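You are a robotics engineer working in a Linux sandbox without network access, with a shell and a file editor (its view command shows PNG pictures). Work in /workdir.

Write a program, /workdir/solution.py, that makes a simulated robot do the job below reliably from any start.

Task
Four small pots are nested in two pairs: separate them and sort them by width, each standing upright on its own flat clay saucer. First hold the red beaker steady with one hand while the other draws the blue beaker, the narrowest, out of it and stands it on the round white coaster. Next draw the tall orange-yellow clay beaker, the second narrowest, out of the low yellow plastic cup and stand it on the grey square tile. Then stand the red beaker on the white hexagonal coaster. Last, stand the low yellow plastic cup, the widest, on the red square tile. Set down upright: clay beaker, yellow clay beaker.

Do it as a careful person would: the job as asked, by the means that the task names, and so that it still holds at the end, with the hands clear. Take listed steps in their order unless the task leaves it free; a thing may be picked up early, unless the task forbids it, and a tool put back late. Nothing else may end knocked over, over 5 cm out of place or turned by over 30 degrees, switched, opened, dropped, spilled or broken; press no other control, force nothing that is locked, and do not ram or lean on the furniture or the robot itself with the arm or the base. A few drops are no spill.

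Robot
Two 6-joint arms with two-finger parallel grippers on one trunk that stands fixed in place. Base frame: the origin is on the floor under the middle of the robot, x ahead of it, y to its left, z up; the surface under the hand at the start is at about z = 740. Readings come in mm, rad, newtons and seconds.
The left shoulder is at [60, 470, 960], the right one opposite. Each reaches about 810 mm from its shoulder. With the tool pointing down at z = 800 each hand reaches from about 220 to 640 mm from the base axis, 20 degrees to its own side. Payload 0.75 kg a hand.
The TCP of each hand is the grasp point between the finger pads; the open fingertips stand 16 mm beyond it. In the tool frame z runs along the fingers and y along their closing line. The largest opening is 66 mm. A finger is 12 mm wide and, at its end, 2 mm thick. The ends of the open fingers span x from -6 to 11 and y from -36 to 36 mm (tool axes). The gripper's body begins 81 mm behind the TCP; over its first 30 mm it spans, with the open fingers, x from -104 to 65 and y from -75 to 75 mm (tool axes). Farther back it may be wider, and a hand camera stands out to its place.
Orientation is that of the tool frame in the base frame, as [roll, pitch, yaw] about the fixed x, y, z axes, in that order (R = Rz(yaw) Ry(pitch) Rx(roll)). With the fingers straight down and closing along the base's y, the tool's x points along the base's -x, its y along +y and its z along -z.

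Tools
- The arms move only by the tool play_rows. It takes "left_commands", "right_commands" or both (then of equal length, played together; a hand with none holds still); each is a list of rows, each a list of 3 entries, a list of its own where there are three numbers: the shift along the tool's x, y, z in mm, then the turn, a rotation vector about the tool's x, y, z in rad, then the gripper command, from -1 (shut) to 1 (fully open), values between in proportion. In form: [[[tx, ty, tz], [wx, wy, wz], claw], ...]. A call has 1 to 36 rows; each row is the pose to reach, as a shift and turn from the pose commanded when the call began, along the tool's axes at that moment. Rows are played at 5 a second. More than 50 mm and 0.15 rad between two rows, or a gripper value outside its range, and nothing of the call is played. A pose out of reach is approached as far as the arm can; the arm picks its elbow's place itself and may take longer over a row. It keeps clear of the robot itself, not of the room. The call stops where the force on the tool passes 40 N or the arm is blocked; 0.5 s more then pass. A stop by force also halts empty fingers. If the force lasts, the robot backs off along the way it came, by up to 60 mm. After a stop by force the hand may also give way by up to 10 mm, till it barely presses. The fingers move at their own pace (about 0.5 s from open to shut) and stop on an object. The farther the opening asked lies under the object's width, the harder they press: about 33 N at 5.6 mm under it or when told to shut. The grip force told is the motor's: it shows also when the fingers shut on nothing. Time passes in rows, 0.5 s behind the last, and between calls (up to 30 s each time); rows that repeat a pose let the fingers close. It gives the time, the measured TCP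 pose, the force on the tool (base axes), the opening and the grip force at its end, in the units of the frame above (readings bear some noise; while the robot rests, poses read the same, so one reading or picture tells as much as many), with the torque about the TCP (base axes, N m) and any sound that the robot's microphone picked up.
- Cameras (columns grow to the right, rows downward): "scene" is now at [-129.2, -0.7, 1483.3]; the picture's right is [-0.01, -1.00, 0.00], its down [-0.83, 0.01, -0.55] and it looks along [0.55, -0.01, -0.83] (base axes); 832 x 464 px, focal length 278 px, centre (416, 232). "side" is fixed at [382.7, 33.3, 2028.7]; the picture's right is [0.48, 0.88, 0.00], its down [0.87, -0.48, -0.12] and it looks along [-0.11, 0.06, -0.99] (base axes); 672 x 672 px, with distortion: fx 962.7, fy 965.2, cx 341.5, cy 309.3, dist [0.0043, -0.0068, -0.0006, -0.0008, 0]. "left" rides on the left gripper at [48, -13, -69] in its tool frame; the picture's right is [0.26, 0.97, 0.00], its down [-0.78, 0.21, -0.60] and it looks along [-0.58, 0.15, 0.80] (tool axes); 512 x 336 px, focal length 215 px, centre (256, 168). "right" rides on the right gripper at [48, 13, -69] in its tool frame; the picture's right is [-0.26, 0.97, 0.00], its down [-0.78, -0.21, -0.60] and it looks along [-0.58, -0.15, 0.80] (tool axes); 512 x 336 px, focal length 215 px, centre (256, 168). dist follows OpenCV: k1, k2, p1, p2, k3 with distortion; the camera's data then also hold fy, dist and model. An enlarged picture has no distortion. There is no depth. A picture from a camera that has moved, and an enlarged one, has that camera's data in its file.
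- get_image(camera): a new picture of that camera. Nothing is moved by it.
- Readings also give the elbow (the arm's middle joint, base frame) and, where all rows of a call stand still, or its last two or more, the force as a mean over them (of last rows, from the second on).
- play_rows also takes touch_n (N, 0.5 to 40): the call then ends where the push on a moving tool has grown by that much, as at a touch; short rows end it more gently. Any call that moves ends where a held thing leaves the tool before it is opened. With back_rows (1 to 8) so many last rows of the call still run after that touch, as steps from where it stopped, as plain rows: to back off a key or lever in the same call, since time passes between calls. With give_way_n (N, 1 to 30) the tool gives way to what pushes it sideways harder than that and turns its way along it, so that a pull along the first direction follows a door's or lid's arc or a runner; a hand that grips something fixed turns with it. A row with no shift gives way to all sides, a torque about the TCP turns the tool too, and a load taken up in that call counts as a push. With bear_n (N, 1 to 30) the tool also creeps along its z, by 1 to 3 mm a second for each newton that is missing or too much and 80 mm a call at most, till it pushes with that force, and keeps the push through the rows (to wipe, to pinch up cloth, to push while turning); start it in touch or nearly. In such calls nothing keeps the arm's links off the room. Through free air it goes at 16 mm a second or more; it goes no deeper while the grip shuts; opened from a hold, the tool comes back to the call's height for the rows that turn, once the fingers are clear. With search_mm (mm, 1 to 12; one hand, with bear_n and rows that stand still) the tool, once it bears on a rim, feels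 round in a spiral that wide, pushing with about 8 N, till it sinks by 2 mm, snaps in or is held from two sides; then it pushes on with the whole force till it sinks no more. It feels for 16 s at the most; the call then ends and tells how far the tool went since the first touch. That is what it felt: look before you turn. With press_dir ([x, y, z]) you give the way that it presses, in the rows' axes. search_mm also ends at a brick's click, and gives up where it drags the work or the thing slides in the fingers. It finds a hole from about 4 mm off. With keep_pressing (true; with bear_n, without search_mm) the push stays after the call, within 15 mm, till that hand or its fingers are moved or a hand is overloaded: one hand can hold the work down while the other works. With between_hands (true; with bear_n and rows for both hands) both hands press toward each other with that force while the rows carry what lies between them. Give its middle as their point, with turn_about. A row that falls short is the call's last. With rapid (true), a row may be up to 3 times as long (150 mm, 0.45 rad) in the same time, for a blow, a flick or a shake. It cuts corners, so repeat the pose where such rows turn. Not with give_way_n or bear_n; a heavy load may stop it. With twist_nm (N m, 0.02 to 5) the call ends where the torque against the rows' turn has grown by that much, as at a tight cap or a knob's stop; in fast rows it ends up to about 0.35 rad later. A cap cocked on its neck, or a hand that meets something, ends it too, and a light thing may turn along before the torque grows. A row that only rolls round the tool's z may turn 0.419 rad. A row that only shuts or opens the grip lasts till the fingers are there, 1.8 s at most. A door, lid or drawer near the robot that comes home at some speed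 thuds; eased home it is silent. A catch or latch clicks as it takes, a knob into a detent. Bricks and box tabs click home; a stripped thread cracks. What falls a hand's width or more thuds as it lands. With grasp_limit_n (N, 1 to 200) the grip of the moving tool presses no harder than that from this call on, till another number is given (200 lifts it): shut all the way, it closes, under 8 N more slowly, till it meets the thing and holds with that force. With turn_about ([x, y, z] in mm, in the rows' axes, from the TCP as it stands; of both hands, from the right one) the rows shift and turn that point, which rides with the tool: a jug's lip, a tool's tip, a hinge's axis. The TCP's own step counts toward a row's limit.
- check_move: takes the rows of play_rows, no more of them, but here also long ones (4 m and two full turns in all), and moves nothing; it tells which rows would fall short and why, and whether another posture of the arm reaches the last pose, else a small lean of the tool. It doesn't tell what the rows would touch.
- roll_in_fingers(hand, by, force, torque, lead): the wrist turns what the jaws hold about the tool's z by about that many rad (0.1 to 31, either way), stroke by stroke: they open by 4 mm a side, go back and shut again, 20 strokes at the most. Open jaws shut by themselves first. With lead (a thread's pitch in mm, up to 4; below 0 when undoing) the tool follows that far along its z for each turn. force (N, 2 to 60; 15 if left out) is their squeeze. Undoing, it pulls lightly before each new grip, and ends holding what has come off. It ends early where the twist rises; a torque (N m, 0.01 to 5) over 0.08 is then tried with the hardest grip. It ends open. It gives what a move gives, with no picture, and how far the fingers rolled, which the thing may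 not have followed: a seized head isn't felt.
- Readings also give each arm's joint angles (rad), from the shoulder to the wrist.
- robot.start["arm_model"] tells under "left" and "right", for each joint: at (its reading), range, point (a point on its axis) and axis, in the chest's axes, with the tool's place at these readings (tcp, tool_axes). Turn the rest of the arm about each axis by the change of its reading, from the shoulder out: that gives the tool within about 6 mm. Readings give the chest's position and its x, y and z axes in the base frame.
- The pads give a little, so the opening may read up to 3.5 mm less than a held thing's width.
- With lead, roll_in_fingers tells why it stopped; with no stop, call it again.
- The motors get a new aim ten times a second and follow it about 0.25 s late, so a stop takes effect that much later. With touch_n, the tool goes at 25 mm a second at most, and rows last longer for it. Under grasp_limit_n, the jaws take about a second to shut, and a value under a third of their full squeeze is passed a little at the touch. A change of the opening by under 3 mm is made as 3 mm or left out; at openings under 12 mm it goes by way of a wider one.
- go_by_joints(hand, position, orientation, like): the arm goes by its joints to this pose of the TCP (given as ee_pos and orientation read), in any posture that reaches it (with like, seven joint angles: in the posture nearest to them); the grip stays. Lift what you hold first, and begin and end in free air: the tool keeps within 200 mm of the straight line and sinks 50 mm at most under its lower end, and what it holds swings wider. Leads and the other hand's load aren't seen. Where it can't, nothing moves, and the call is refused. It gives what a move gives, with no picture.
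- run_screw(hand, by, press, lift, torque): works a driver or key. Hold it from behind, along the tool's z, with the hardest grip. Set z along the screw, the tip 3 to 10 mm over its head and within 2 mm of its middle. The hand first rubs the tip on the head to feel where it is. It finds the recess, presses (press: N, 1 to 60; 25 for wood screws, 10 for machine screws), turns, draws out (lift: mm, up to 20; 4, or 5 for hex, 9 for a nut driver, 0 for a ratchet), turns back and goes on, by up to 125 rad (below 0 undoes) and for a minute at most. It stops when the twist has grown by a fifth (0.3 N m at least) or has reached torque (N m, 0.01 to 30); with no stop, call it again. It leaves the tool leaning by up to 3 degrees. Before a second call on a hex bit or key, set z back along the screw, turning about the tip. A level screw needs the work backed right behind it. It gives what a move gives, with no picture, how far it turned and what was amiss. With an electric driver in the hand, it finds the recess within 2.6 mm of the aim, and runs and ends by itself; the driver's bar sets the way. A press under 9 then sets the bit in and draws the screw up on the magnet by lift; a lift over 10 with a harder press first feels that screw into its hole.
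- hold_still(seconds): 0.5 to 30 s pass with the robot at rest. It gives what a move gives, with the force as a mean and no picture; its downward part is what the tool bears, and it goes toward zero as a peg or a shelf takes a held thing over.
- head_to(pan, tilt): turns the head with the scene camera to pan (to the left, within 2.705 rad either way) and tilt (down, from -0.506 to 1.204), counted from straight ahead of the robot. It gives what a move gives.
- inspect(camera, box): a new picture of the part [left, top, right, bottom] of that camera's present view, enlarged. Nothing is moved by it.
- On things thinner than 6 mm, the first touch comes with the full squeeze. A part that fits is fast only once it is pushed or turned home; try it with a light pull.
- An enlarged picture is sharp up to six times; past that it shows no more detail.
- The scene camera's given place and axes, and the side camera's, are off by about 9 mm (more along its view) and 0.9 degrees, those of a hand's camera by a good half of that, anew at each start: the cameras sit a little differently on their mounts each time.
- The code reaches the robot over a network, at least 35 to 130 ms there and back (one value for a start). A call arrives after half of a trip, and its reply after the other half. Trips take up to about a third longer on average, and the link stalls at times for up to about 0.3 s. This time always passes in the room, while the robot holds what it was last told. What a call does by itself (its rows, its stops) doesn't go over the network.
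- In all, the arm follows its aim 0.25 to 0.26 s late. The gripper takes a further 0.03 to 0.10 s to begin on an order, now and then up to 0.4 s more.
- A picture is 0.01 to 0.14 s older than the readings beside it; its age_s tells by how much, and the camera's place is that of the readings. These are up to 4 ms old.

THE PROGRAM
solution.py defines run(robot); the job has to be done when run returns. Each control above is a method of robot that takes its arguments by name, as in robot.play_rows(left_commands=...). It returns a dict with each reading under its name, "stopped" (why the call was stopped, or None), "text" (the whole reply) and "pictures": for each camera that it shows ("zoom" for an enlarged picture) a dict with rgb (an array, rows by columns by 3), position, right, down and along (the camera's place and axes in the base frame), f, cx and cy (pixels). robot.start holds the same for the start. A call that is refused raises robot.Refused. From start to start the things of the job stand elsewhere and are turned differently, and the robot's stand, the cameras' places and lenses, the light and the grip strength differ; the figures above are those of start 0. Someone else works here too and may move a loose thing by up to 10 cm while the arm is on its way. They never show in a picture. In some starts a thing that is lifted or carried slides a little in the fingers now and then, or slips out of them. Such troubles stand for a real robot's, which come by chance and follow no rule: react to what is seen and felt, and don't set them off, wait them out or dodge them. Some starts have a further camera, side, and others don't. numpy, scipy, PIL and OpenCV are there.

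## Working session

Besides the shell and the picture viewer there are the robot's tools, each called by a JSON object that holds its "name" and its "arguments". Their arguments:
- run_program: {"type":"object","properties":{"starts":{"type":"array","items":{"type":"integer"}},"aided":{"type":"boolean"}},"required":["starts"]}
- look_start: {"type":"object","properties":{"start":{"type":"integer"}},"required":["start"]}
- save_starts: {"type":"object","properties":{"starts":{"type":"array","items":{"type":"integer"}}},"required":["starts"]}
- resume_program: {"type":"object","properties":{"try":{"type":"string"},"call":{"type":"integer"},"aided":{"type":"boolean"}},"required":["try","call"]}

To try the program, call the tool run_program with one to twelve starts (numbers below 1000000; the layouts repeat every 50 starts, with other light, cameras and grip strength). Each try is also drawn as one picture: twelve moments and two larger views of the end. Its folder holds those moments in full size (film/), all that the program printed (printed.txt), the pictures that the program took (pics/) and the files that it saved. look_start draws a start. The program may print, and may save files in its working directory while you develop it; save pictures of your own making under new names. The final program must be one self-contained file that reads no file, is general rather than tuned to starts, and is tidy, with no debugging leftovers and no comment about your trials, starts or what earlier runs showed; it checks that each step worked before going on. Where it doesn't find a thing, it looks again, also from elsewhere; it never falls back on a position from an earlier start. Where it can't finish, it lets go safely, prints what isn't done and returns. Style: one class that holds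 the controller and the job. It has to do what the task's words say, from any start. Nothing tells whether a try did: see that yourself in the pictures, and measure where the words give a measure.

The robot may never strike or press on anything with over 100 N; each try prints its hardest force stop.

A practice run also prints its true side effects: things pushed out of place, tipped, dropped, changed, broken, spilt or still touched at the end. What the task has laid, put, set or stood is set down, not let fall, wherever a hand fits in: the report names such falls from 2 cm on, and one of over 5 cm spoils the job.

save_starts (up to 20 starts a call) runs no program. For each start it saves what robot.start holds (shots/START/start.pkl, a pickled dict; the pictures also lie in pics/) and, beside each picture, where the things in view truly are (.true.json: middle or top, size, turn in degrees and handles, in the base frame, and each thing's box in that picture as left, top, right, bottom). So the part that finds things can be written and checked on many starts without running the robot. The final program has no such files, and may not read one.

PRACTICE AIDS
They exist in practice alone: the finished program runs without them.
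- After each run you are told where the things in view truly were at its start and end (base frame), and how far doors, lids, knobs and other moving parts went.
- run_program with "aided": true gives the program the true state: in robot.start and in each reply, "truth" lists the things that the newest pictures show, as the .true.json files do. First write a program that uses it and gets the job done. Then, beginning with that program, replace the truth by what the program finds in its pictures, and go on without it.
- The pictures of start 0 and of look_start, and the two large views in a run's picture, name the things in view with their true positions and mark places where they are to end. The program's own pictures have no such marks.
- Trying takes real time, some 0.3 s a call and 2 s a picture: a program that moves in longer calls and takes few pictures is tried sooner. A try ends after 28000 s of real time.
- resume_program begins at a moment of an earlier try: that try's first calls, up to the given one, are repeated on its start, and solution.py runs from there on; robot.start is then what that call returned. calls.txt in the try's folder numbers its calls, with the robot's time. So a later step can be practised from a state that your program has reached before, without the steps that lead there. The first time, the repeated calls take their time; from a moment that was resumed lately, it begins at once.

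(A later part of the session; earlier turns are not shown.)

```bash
        scores = cv2.matchTemplate(reference[top:row + half + reach, left:column + half + reach], pattern[window],
                                   cv2.TM_CCORR) / ((pattern[window] ** 2).sum() + 1e-6)
        i, j = np.unravel_index(scores.argmax(), scores.shape)
        if scores[i, j] > 0.3 and 0 < i < scores.shape[0] - 1 and 0 < j < scores.shape[1] - 1:
            peak = [(a - c) / (2 * (a - 2 * b + c) - 1e-9) for a, b, c in (scores[i, j - 1:j + 2], scores[i - 1:i + 2, j])]
            pairs.append([column, row, left + half + j + peak[0], top + half + i + peak[1]])
    pairs = np.array(pairs, float).reshape(-1, 4)
    return pairs[:, :2].copy(), pairs[:, 2:].copy()


def outline(view, points, count):
    """Evenly spaced points round the outline of a convex body, and their outward normals in the picture."""
    pixels = project(view, points)
    first = cv2.convexHull(pixels.astype(np.float32), returnPoints=False)[:, 0]
    second = np.roll(first, -1)
    edges = pixels[second] - pixels[first]
    lengths = np.linalg.norm(edges, axis=1) + 1e-9
    ends = np.cumsum(lengths)
    marks = (np.arange(count) + 0.5) * ends[-1] / count
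    index = np.searchsorted(ends, marks)
    back = ((ends[index] - marks) / lengths[index])[:, None]
    normals = (edges / lengths[:, None])[index][:, ::-1] * [1, -1]
    return points[first[index]] * back + points[second[index]] * (1 - back), normals


def find_edges(signal, pixels, normals, scale, reach):
    """Where along each normal the signal falls most steeply (in mm, at `scale` pixels per mm), and by how much."""
    offsets = np.arange(-reach - 2, reach + 2.01, 0.25)
    profiles = sample(signal, pixels[:, None] + (normals * scale[:, None])[:, None] * offsets[:, None])
    falls = -gaussian_filter1d(profiles, 3, axis=1, order=1)[:, 8:-8] * 10
    best = (falls * np.exp(-0.5 * (offsets[8:-8] / (1.2 * reach)) ** 2)).argmax(1)
    return offsets[8:-8][best], falls[np.arange(len(best)), best]


def finger_outline(side, width):
    """Corners of a finger's end as the hand camera sees it, from its back over the tip to its pad."""
    corners = np.array([[12.1, 10.1, -4.16], [8.55, 0.16, 15.84], [-1.9, 0.16, 15.84], [-12.05, 2.81, -14.16]])
    return (corners + [0, width / 2, 0]) * [1, side, 1]


class PotSorter:
    """Holds the robot, what is known of the bench, and the job."""

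    def __init__(self, robot):
        self.robot = robot
        self.readings = robot.start
        self.arms = {hand: self.read_arm(hand) for hand in SIDE}
        spread = np.r_[10, 10, 14, [0.012] * 3, np.radians([0.8, 0.7, 0.7, 2.5, 2.5, 2.5] * 2), PLAY, PLAY,
                       ([5.0] * 3 + [0.005] * 3) * 2]
        self.calibration, self.covariance = np.zeros(len(spread)), np.diag(spread ** 2)
        self.wood = {camera: WOOD for camera in ("scene", *SIDE)}
        self.scene = None       # the scene camera's whole view, with its pose as read
        self.map = None         # top view of the bench that the hand pictures are matched against
        self.poses = {}         # pose of the foot of each thing that has been found

    # ------------------------------------------------------------ the arms

    def read_arm(self, hand):
        model = self.readings["arm_model"][hand]
        points = np.array(model["point"]) + self.readings["chest position"]
        upper = points[3] - points[1]
        lean = np.arctan2(upper[:2] @ np.cross(model["axis"][1], UP)[:2], upper[2]) - model["at"][1]
        side = SIDE[hand]
        axes = Rotation.from_matrix([[-0.256 * side, -0.776, -0.577], [0.967, -0.205 * side, -0.153 * side],
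                                     [0, -0.597, 0.802]]).as_matrix()
        return Record(shoulder=points[1], upper=np.linalg.norm(upper), lean=lean,
                      forearm=np.linalg.norm(points[5] - points[3]),
                      hand=np.linalg.norm(np.subtract(model["tcp"], model["point"][5])),
                      limits=np.array(model["range"])[JOINTS], camera=make_pose([47.8, 12.7 * side, -69.5], axes),
                      lag=np.zeros(6), opening=OPEN, load=None, grip=None)

    def joints(self, hand):
        return np.array(self.readings[hand + "_joint angles"])[JOINTS]

    def bias(self, hand, calibration=None):
        """What has to be added to the joint readings to get the true angles."""
        calibration = self.calibration if calibration is None else calibration
        return calibration[OFFSET[hand]] + calibration[SLACK[hand]]

    def forward(self, hand, q):
        """Tool pose and elbow position for joint angles."""
        arm, side = self.arms[hand], SIDE[hand]
        waist = about_z(side * q[0])
        elbow = arm.shoulder + waist @ about_y(q[1] + arm.lean) @ UP * arm.upper
        forearm = waist @ about_y(q[1] + q[2])
        tool = forearm @ about_z(side * q[3]) @ about_y(q[4]) @ about_z(side * q[5])
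        return make_pose(elbow + forearm[:, 2] * arm.forearm + tool[:, 2] * arm.hand, tool), elbow

    def inverse(self, hand, pose):
        """Joint angles, elbow up and wrist bent down, for a tool pose or the nearest one within reach."""
        arm, side = self.arms[hand], SIDE[hand]
        wrist = pose[:3, 3] - pose[:3, 2] * arm.hand - arm.shoulder
        cosine = (wrist @ wrist - arm.upper ** 2 - arm.forearm ** 2) / (2 * arm.upper * arm.forearm)
        bend = np.arccos(np.clip(cosine, -1, 1))
        upper = (np.arctan2(np.hypot(*wrist[:2]), wrist[2])
                 - np.arctan2(arm.forearm * np.sin(bend), arm.upper + arm.forearm * np.cos(bend)))
        heading = np.arctan2(wrist[1], wrist[0])
        rest = (about_z(heading) @ about_y(upper + bend)).T @ pose[:3, :3]
        return np.array([side * heading, upper - arm.lean, bend + arm.lean, side * np.arctan2(rest[1, 2], rest[0, 2]),
                         np.arccos(np.clip(rest[2, 2], -1, 1)), side * np.arctan2(rest[2, 1], -rest[2, 0])])

    def tool(self, hand, calibration=None):
        """Where the tool truly is."""
        return self.forward(hand, self.joints(hand) + self.bias(hand, calibration))[0]

    def play(self, hand, targets, **options):
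        """Run an arm through joint readings. The commands lead them by the lag that friction will cause."""
        arm, before = self.arms[hand], self.joints(hand)
        origin = np.linalg.inv(self.forward(hand, before + arm.lag)[0])
        rows, last, lag = [], before, arm.lag
        for q in targets:
            lag = np.clip(lag + 10 * (q - last), np.minimum(SAG - FRICTION, lag), np.maximum(SAG + FRICTION, lag))
            row = origin @ self.forward(hand, q + lag)[0]
            rows.append([row[:3, 3].tolist(), turn_between(np.eye(4), row).tolist(), 2 * arm.opening / OPEN - 1])
            last = q
        self.readings = self.robot.play_rows(**{hand + "_commands": rows}, **options)
        stopped = self.readings["stopped"]
        lag = SAG if stopped else lag + last - self.joints(hand)
        arm.lag = np.clip(lag, SAG - 1.2 * FRICTION, SAG + 1.2 * FRICTION)
        self.loosen(hand, np.linalg.norm(self.joints(hand) - before))
        if stopped:
            raise Trouble(f"the {hand} arm was stopped: {stopped}")

    def loosen(self, hand, travel):
        """The farther an arm has moved, the less is known of the slack in its joints."""
        kept = np.ones(len(self.calibration))
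        kept[SLACK[hand]] = np.exp(-travel / 0.8)
        self.calibration *= kept
        self.covariance *= np.outer(kept, kept)
        self.covariance[SLACK[hand], SLACK[hand]] += np.diag(PLAY ** 2 * (1 - kept[SLACK[hand]] ** 2))

    def move(self, hand, *poses, speed=150.0):
        """Go straight from pose to pose, easing in and out of each stretch."""
        path = [self.tool(hand)]
        for pose in poses:
            start = path[-1]
            seconds = max(np.linalg.norm(pose[:3, 3] - start[:3, 3]) / speed,
                          np.linalg.norm(turn_between(start, pose)) / 0.45)
            shares = np.linspace(0, 1, int(seconds * 5) + 3)[1:]
            path += [blend(start, pose, share - 0.04 * np.sin(2 * np.pi * share)) for share in shares]
        targets = [self.inverse(hand, pose) - self.bias(hand) for pose in path[1:]]
        for first in range(0, len(targets), 35):
            self.play(hand, targets[first:first + 35] + targets[-1:] * (first + 35 >= len(targets)))

    def settle(self, hand, pose, tolerance=1.2):
        """Work off what friction has left of the way to a pose."""
        for _ in range(5):
            if np.linalg.norm(self.tool(hand)[:3, 3] - pose[:3, 3]) < tolerance:
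                return
            self.play(hand, [self.inverse(hand, pose) - self.bias(hand)] * 2)

    def set_fingers(self, hand, opening, **options):
        arm = self.arms[hand]
        arm.opening = opening
        self.readings = self.robot.play_rows(
            **{hand + "_commands": [[[0, 0, 0], [0, 0, 0], 2 * opening / OPEN - 1]] * 5}, **options)

    def travel(self, hand, pose):
        """Go to a pose by way of a height at which nothing on the bench can be met."""
        start = self.tool(hand)
        raised = [shifted(end, UP * max(TRAVEL_HEIGHT - end[2, 3], 0)) for end in (start, pose)]
        self.move(hand, *raised, pose)

    def park(self, hand):
        """Put a hand aside, out of the scene camera's view of the bench."""
        pose = pointing(np.array([330, -430 * SIDE[hand], BENCH + 250]), 0.3 * SIDE[hand], 0.0)
        if np.linalg.norm(self.tool(hand)[:3, 3] - pose[:3, 3]) > 30:
            self.travel(hand, pose)

    # ------------------------------------------------------------ the cameras

    def zoom(self, point, focal):
        """An enlarged scene picture round a point."""
        size = np.array(self.scene.rgb.shape[1::-1])
        half = size / 2 * self.scene.f / focal
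        middle = np.clip(project(self.scene, np.asarray(point, float)), half, size - half)
        box = np.r_[middle - half, middle + half].round().astype(int).tolist()
        view = make_view(self.robot.inspect(camera="scene", box=box)["pictures"]["zoom"])
        return seen_from(view, view.pose @ small_pose(self.calibration[SCENE]))

    def scene_view(self, point):
        """A top view of the bench round a point."""
        return read_colours(top_view([self.zoom(point, 1500)]), self.wood["scene"])

    def bench_view(self):
        """A top view of the whole bench."""
        (near, right), (far, left) = AREA
        spots = product(near + (far - near) * np.array([0.26, 0.66]), right + (left - right) * np.array([0.27, 0.73]))
        view = top_view([self.zoom([x, y, BENCH], 1350) for x, y in spots])
        self.wood["scene"] = wood_tone(log_tones(view.rgb), self.wood["scene"])[:2]
        return read_colours(view, self.wood["scene"])

    def camera(self, hand, calibration=None):
        calibration = self.calibration if calibration is None else calibration
        return self.tool(hand, calibration) @ self.arms[hand].camera @ small_pose(calibration[MOUNT[hand]])

    def hand_view(self, hand):
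        """A hand camera's picture, placed by the wood grain in it where enough of that shows."""
        view = make_view(self.robot.get_image(camera=hand)["pictures"][hand], self.camera(hand))
        for side in (-1, 1):
            corners = project(view, place(self.tool(hand), finger_outline(side, self.readings[hand + "_width"])))
            corners[[0, 3]] += 12 * (corners[[0, 3]] - corners[[1, 2]])
            view.covered |= cv2.fillPoly(np.zeros(view.covered.shape, np.uint8), [corners.astype(np.int32)], 1) > 0
        read_colours(view, self.wood[hand])
        view.matched = self.match_grain(hand, view)
        return seen_from(view, self.camera(hand))

    def match_grain(self, hand, view):
        """Improve the calibration so that the bench in a hand picture lies on the map. Tells whether it did."""
        def map_points(pixels, calibration):
            correction = self.scene.pose @ small_pose(calibration[SCENE]) @ np.linalg.inv(self.scene.pose)
            return on_level(seen_from(self.map, correction @ self.map.pose), pixels, BENCH)

        def residuals(calibration):
            gap = on_level(seen_from(view, self.camera(hand, calibration)), pixels, BENCH) - map_points(found, calibration)
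            return (gap[:, :2] / noise).ravel()

        estimate, grid = self.calibration, pixel_grid(self.map.wood.shape)
        rough = np.trace(self.covariance[OFFSET[hand], OFFSET[hand]]) > np.radians(2) ** 2
        for half, reach, scale in [(20, 45, 4.0)] * rough + [(16, 10, 2.0), (14, 3, 1.0)]:
            placed, ground = seen_from(view, self.camera(hand, estimate)), map_points(grid, estimate)
            distance = np.linalg.norm(ground - placed.pose[:3, 3], axis=2)
            blur = depth(placed, ground) * distance / (view.f * (placed.pose[2, 3] - BENCH))
            source = project(placed, ground)
            mask = (sample(view.wood, source) > 0.9) & (depth(placed, ground) > 10) & (blur < 3.5)
            patches, found = match_patches(grain(sample(view.light, source), mask), mask, self.map.grain, half, reach)
            if len(patches) < 12:
                return False
            if reach > 3:
                agree = cv2.estimateAffine2D(patches, found, ransacReprojThreshold=scale + 1, maxIters=3000)[1][:, 0] > 0
                patches, found = patches[agree], found[agree]
            columns, rows = patches.astype(int).T
            pixels, noise = source[rows, columns], np.outer(distance[rows, columns] / 200 + 0.3, [0.5, 1.0])
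            estimate, covariance = robust_fit(residuals, estimate, self.calibration, self.covariance, scale)
        close = (np.abs(residuals(estimate)).reshape(-1, 2) < 1.2).all(1)
        if close.sum() < 12 or close.mean() < 0.6:
            return False
        self.calibration, self.covariance = estimate, covariance
        return True

    def match_fingers(self, hand, views):
        """Find how a hand camera sits on its mount from the outline of the open fingers. Tells whether it did."""
        def mounted(calibration):
            return seen_from(views[0], self.arms[hand].camera @ small_pose(calibration[MOUNT[hand]]))

        def residuals(calibration):
            return ((project(mounted(calibration), points) - edges) * normals).sum(1)[strong] / 1.5

        points, along = [], []
        for side in (-1, 1):
            corners = finger_outline(side, OPEN)
            for first, second, count in zip(corners, corners[1:], (14, 6, 16)):
                points += [first + share * (second - first) for share in np.linspace(0.2, 0.8, count)]
                along += [side * (second - first) / 100] * count
        points, along = np.array(points), np.array(along)
        light = np.mean([view.rgb.mean(2) for view in views], 0)
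        dark = -light / np.percentile(light, 80)
        estimate, view = self.calibration.copy(), mounted(self.calibration)
        normals = (project(view, points + along) - project(view, points))[:, ::-1] * [-1, 1]
        normals /= np.linalg.norm(normals, axis=1)[:, None]
        shifts = np.array(list(product(np.arange(-15, 15.1, 1.5), repeat=3)))
        tried = project(view, points - shifts[:, None] @ view.pose[:3, :3].T)
        contrast = np.minimum(sample(dark, tried - 4 * normals) - sample(dark, tried + 4 * normals), 0.3)
        estimate[MOUNT[hand]][:3] += shifts[contrast.sum(1).argmax()]
        for reach in (3.0, 2.0, 1.0):
            pixels = project(mounted(estimate), points)
            offsets, falls = find_edges(dark, pixels, normals, np.full(len(points), 2.0), reach)
            edges, strong = pixels + 2 * offsets[:, None] * normals, falls > 0.12
            estimate, covariance = robust_fit(residuals, estimate, self.calibration, self.covariance, reach)
        if (np.abs(residuals(estimate)) < 0.7).sum() < 0.7 * len(points):
            return False
        self.calibration, self.covariance = estimate, covariance
        return True

    def calibrate(self):
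        """Map the bench, then let each hand look at it from several postures."""
        for hand in SIDE:
            self.park(hand)
        self.readings = self.robot.head_to(pan=0.08, tilt=0.95)
        self.scene = make_view(self.robot.get_image(camera="scene")["pictures"]["scene"])
        self.map = self.bench_view()
        self.map.grain = grain(self.map.light, self.map.wood)
        postures = [(340, 200, 0.0, 0.0), (380, 150, 1.4, 0.3), (340, 80, 0.9, 0.6), (400, 130, -0.4, -0.1),
                    (330, 140, 0.5, 0.0), (420, 220, 1.2, 0.2), (300, 100, 0.2, 0.3)]
        for hand, side in SIDE.items():
            views = []
            for x, aside, heading, tilt in postures:
                self.travel(hand, pointing(np.array([x, 40 - side * aside, TRAVEL_HEIGHT]), side * heading, tilt))
                views.append(self.hand_view(hand))
                if len(views) == 1:
                    self.wood[hand] = wood_tone(log_tones(views[0].rgb), WOOD)[:2]
                if sum(view.matched for view in views) >= 4 and self.match_fingers(hand, views):
                    break
            else:
                raise Trouble(f"the {hand} hand could not be calibrated")
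            self.park(hand)

    # ------------------------------------------------------------ finding things

    def visible(self, name, view, points, normals):
        """Which points of a thing's outline a view shows."""
        pixels, scale = project(view, points), view.f / depth(view, points)
        probes = pixels[:, None] + (normals * scale[:, None])[:, None] * np.array([[-2.5], [0], [2.5]])
        clear = (sample(view.hidden, probes, 1) < 0.5).all(1)
        toward = view.pose[:3, 3] - points
        toward /= np.linalg.norm(toward, axis=1)[:, None]
        rays = points[:, None] + toward[:, None] * np.arange(0, 150, 1.5)[:, None]
        rays = np.where(((rays - view.pose[:3, 3]) * toward[:, None]).sum(2)[..., None] < 0, rays, view.pose[:3, 3])
        for other in POTS.keys() & self.poses.keys() - {name}:
            clear &= distance_to_pot(other, self.poses[other], rays).min(1) > 1.5
        return clear

    def fit(self, name, pose, views, spread, reach=10.0):
        """Fit a thing's outline in some views, from a pose that is uncertain by `spread` (shifts, then turns).

        Gives the pose, how many outlines' worth of it the views show, and which share of that lies on edges.
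        """
        def moved(step):
            return make_pose(pose[:3, 3] + step[:3], turn(step[3:]) @ pose[:3, :3])

        def residuals(step):
            return np.concatenate([((project(view, place(moved(step), local)) - edges) * weights).sum(1)
                                   for view, local, edges, weights in matches])

        step, count, shape = np.zeros(6), 96, surface(name)
        for reach in (reach, reach * 0.6, 3.0, 2.0, 2.0):
            matches, shown = [], 0
            for view in views:
                points, normals = outline(view, place(moved(step), shape), count)
                clear = self.visible(name, view, points, normals)
                if not clear.any():
                    continue
                points, normals = points[clear], normals[clear]
                pixels, scale = project(view, points), view.f / depth(view, points)
                offsets, falls = find_edges(view.signal[name], pixels, normals, scale, reach)
                inside = sample(view.paint[name], pixels + ((offsets - 2.5) * scale)[:, None] * normals)[0] > 0.3
                good = (falls > 0.25) & (inside | (name == "grey"))
                matches.append((view, place(np.linalg.inv(moved(step)), points[good]),
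                                (pixels + (offsets * scale)[:, None] * normals)[good], (normals / scale[:, None])[good] / 1.5))
                shown += clear.sum()
            if sum(len(match[1]) for match in matches) < 6:
                return Record(pose=pose, shown=shown / count, support=0.0)
            step = robust_fit(residuals, step, np.zeros(6), np.diag(np.maximum(spread, 1e-5) ** 2), reach / 3)[0]
        return Record(pose=moved(step), shown=shown / count, support=(np.abs(residuals(step)) < 1.0).sum() / shown)

    def fit_resting(self, name, pose, views, reach=10.0):
        """Fit a thing that can only have slid or turned on what it rests on."""
        spins = name in SAUCERS or pose[2, 2] < 0.5
        return self.fit(name, pose, views, np.array([12, 12, 0, 0, 0, 0.2 * spins]), reach)

    def best_spots(self, name, pose, view, box, count):
        """Slide a thing's outline over a box (left, top, right, bottom) of a top view; the best poses and scores."""
        points, normals = outline(view, place(pose, surface(name)), 48)
        anchor, margin = project(view, pose[:3, 3]), 150
        signal = np.pad(np.where(view.hidden, np.nan, view.signal[name]), margin, constant_values=np.nan)
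        left, top = np.maximum(box[:2], 0).astype(int) + margin
        right, bottom = np.minimum(box[2:], view.hidden.shape[::-1]).astype(int) + margin
        scores = 0
        for offset, normal in zip(project(view, points) - anchor, normals):
            inner, outer = (signal[top + j:bottom + j:2, left + i:right + i:2] for i, j in
                            np.clip(offset + [-2.5 * normal, 2.5 * normal], -margin, margin).round().astype(int))
            scores = scores + np.nan_to_num(np.clip(inner - outer, -0.3, 0.6))
        scores, spots = np.array(scores, np.float32), []
        for _ in range(count * (scores.size > 0)):
            row, column = np.unravel_index(scores.argmax(), scores.shape)
            pixel = np.array([left + 2 * column, top + 2 * row], float) - margin
            spots.append((scores[row, column], make_pose(on_level(view, pixel, pose[2, 3]), pose[:3, :3])))
            scores[max(row - 10, 0):row + 10, max(column - 10, 0):column + 10] = -np.inf
        return spots

    def guesses(self, name, view):
        """Likely poses of a thing in a top view."""
        spots = []
        if name in SAUCERS:
            for angle in np.arange(0, 2 * np.pi / SAUCERS[name].corners, 0.14):
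                pose = make_pose([*AREA.mean(0), BENCH], about_z(angle))
                spots += self.best_spots(name, pose, view, np.r_[0, 0, view.hidden.shape[::-1]], 3)
        else:
            _, _, stats, middles = cv2.connectedComponentsWithStats(
                morph(view.paint[name], cv2.MORPH_OPEN, 3).astype(np.uint8))
            for middle in middles[1:][stats[1:, cv2.CC_STAT_AREA] > 120]:
                pose = make_pose(on_level(view, middle, BENCH + height(name) / 2) * [1, 1, 0] + BENCH * UP)
                anchor = project(view, pose[:3, 3])
                spots += self.best_spots(name, pose, view, np.r_[anchor - 70, anchor + 70], 2)
        return [pose for _, pose in sorted(spots, key=lambda spot: -spot[0])[:8]]

    def rest_height(self, name, position):
        """The height of what a pot would stand on at a position."""
        for other, pose in self.poses.items():
            if other == POTS[name].outer and self.apart(position, pose) < 9 and pose[2, 2] > 0.5:
                return pose[2, 3] + POTS[other].floor
        on_saucer = any(self.apart(position, self.poses[saucer]) < 30 for saucer in SAUCERS if saucer in self.poses)
        return BENCH + SAUCER_HEIGHT * on_saucer

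    @staticmethod
    def apart(position, pose):
        return np.linalg.norm(position[:2] - pose[:2, 3])

    def filled(self, name, pose, view):
        """The share of the visible inside of a thing's outline that has its colour."""
        points = outline(view, place(pose, surface(name)), 32)[0]
        points = np.vstack([points.mean(0) + share * (points - points.mean(0)) for share in (0.3, 0.55, 0.8)])
        clear = self.visible(name, view, points, np.zeros((len(points), 2)))
        return sample(view.paint[name], project(view, points))[0][clear].mean() if clear.sum() > 5 else 1.0

    def search(self, name, view):
        """The pose of a thing anywhere in a top view, or None."""
        best, top_score = None, 0.0
        for pose in self.guesses(name, view):
            result = self.fit_resting(name, pose, [view], 5.0)
            score = result.support * min(result.shown / 0.6, 1) * self.filled(name, result.pose, view)
            if result.support > 0.55 and result.shown > 0.3 and score > max(top_score, 0.35):
                best, top_score = result.pose, score
        return best

    def survey(self, view):
        """Look for everything anew in a top view; gives the names of what isn't there."""
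        self.poses = {}
        for names in (THINGS, [name for name in THINGS if name not in self.poses]):
            for name in names:
                pose = self.poses.get(name) if name in self.poses else self.search(name, view)
                if pose is not None:
                    self.poses[name] = pose
        for name in [*reversed(POTS), *SAUCERS] * 2:
            if name in self.poses:
                pose = self.poses[name].copy()
                if name in POTS:
                    pose[:3, 3] = on_level(view, project(view, pose[:3, 3]), self.rest_height(name, pose[:3, 3]))
                self.poses[name] = self.fit_resting(name, pose, [view], 5.0).pose
        return [name for name in THINGS if name not in self.poses]


def run(robot):
    PotSorter(robot).calibrate()
E
cat > t8.py <<'E'
import pickle,time,sys; from mont import *; from sorter import *
from fit import NAME,truthd
NM={'red':'red clay beaker','blue':'blue clay beaker','orange':'yellow clay beaker','yellow':'yellow slip cup','round':'round clay coaster','hexagon':'hexagonal clay coaster','grey':'damp clay tile','tile':'red clay ornament'}
np.set_printoptions(suppress=True,linewidth=200)
D=pickle.load(open('scenecal.pkl','rb'))
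for s in (0,1,5,7):
    L=pickle.load(open(f'runs/004_start{s}/log.pkl','rb')); T={}
    for t,r,_ in L[:12]: T.update(truthd(r))
    rb=Record(start=L[0][1]); P=PotSorter(rb)
    print(s,max(np.abs(P.forward(h,P.joints(h))[0][:3,3]-rb.start[h+'_ee_pos']).max() for h in SIDE).round(2),np.abs(P.inverse('left',P.tool('left'))-P.joints('left')).max().round(5))
    P.scene=make_view([r for t,r,_ in L if t=='scene'][0]['pictures']['scene'])
    Z=[make_view(r['pictures']['zoom']) for t,r,_ in L if t=='map']
    v=top_view(Z); P.wood['scene']=wood_tone(log_tones(v.rgb),WOOD)[:2]; P.map=read_colours(v,P.wood['scene']); P.map.grain=grain(v.light,v.wood)
    HV={}
    for h in SIDE:
        E=[(r,st) for t,r,st in L if t==h]; V=[]; t0=time.time()
        for k in (0,11,15,19,1,4,6,8,10,12,13,16):
            r,st=E[k]; P.readings=st; P.loosen(h,1.); rb.get_image=lambda camera:r; before=P.tool(h)
            V.append(P.hand_view(h))
            if k==0: P.wood[h]=wood_tone(log_tones(V[0].rgb),WOOD)[:2]
            if len(V)==4: print('  fingers',P.match_fingers(h,V),(P.arms[h].camera[:3,:3]@P.calibration[MOUNT[h]][:3]).round(1),[v.matched for v in V],end=' ')
            elif len(V)>4: print(int(V[-1].matched),np.linalg.norm(P.tool(h)[:3,3]-before[:3,3]).round(1),end=' | ')
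        print(round(time.time()-t0,1)); HV[h]=V
    print('  scene',(P.scene.pose[:3,:3]@P.calibration[:3]).round(1),np.degrees(P.scene.pose[:3,:3]@P.calibration[3:6]).round(2),'true',D[s][:3].round(1),np.degrees(D[s][3:]).round(2))
    v=read_colours(top_view([seen_from(z,z.pose@small_pose(P.calibration[SCENE])) for z in Z]),P.wood['scene'])
    t0=time.time(); print('  missing',P.survey(v),round(time.time()-t0,1))
    for n,p in P.poses.items():
        f=P.fit_resting(n,p,[v]); hs=[P.fit_resting(n,p,[w]) for h in SIDE for w in HV[h]]; hs=[x for x in hs if x.shown>.4]
        print('   ',n,(p[:3,3]-[*T[NM[n]]['centre'][:2],T[NM[n]]['foot_top_z'][0]]).round(1),round(f.shown,2),round(f.support,2),round(P.filled(n,p,v),2),'hand',len(hs),np.percentile([x.support for x in hs],[0,50]).round(2) if hs else '',np.percentile([P.apart(x.pose[:3,3],p) for x in hs],[50,100]).round(1) if hs else '')
E
time python3 t8.py
```

```text
0 0.63 0.0Traceback (most recent call last):
  File "/workdir/t8.py", line 19, in <module>
    V.append(P.hand_view(h))
             ~~~~~~~~~~~^^^
  File "/workdir/sorter.py", line 475, in hand_view
    view.matched = self.match_grain(hand, view)
                   ~~~~~~~~~~~~~~~~^^^^^^^^^^^^
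  File "/workdir/sorter.py", line 490, in match_grain
    for half, reach, scale in [(20, 45, 4.0)] * rough + [(16, 10, 2.0), (14, 3, 1.0)]:
                              ~~~~~~~~~~~~~~~~^~~~~~~
TypeError: can't multiply sequence by non-int of type 'numpy.bool'

real	0m1.472s
user	0m1.136s
sys	0m0.358s
```

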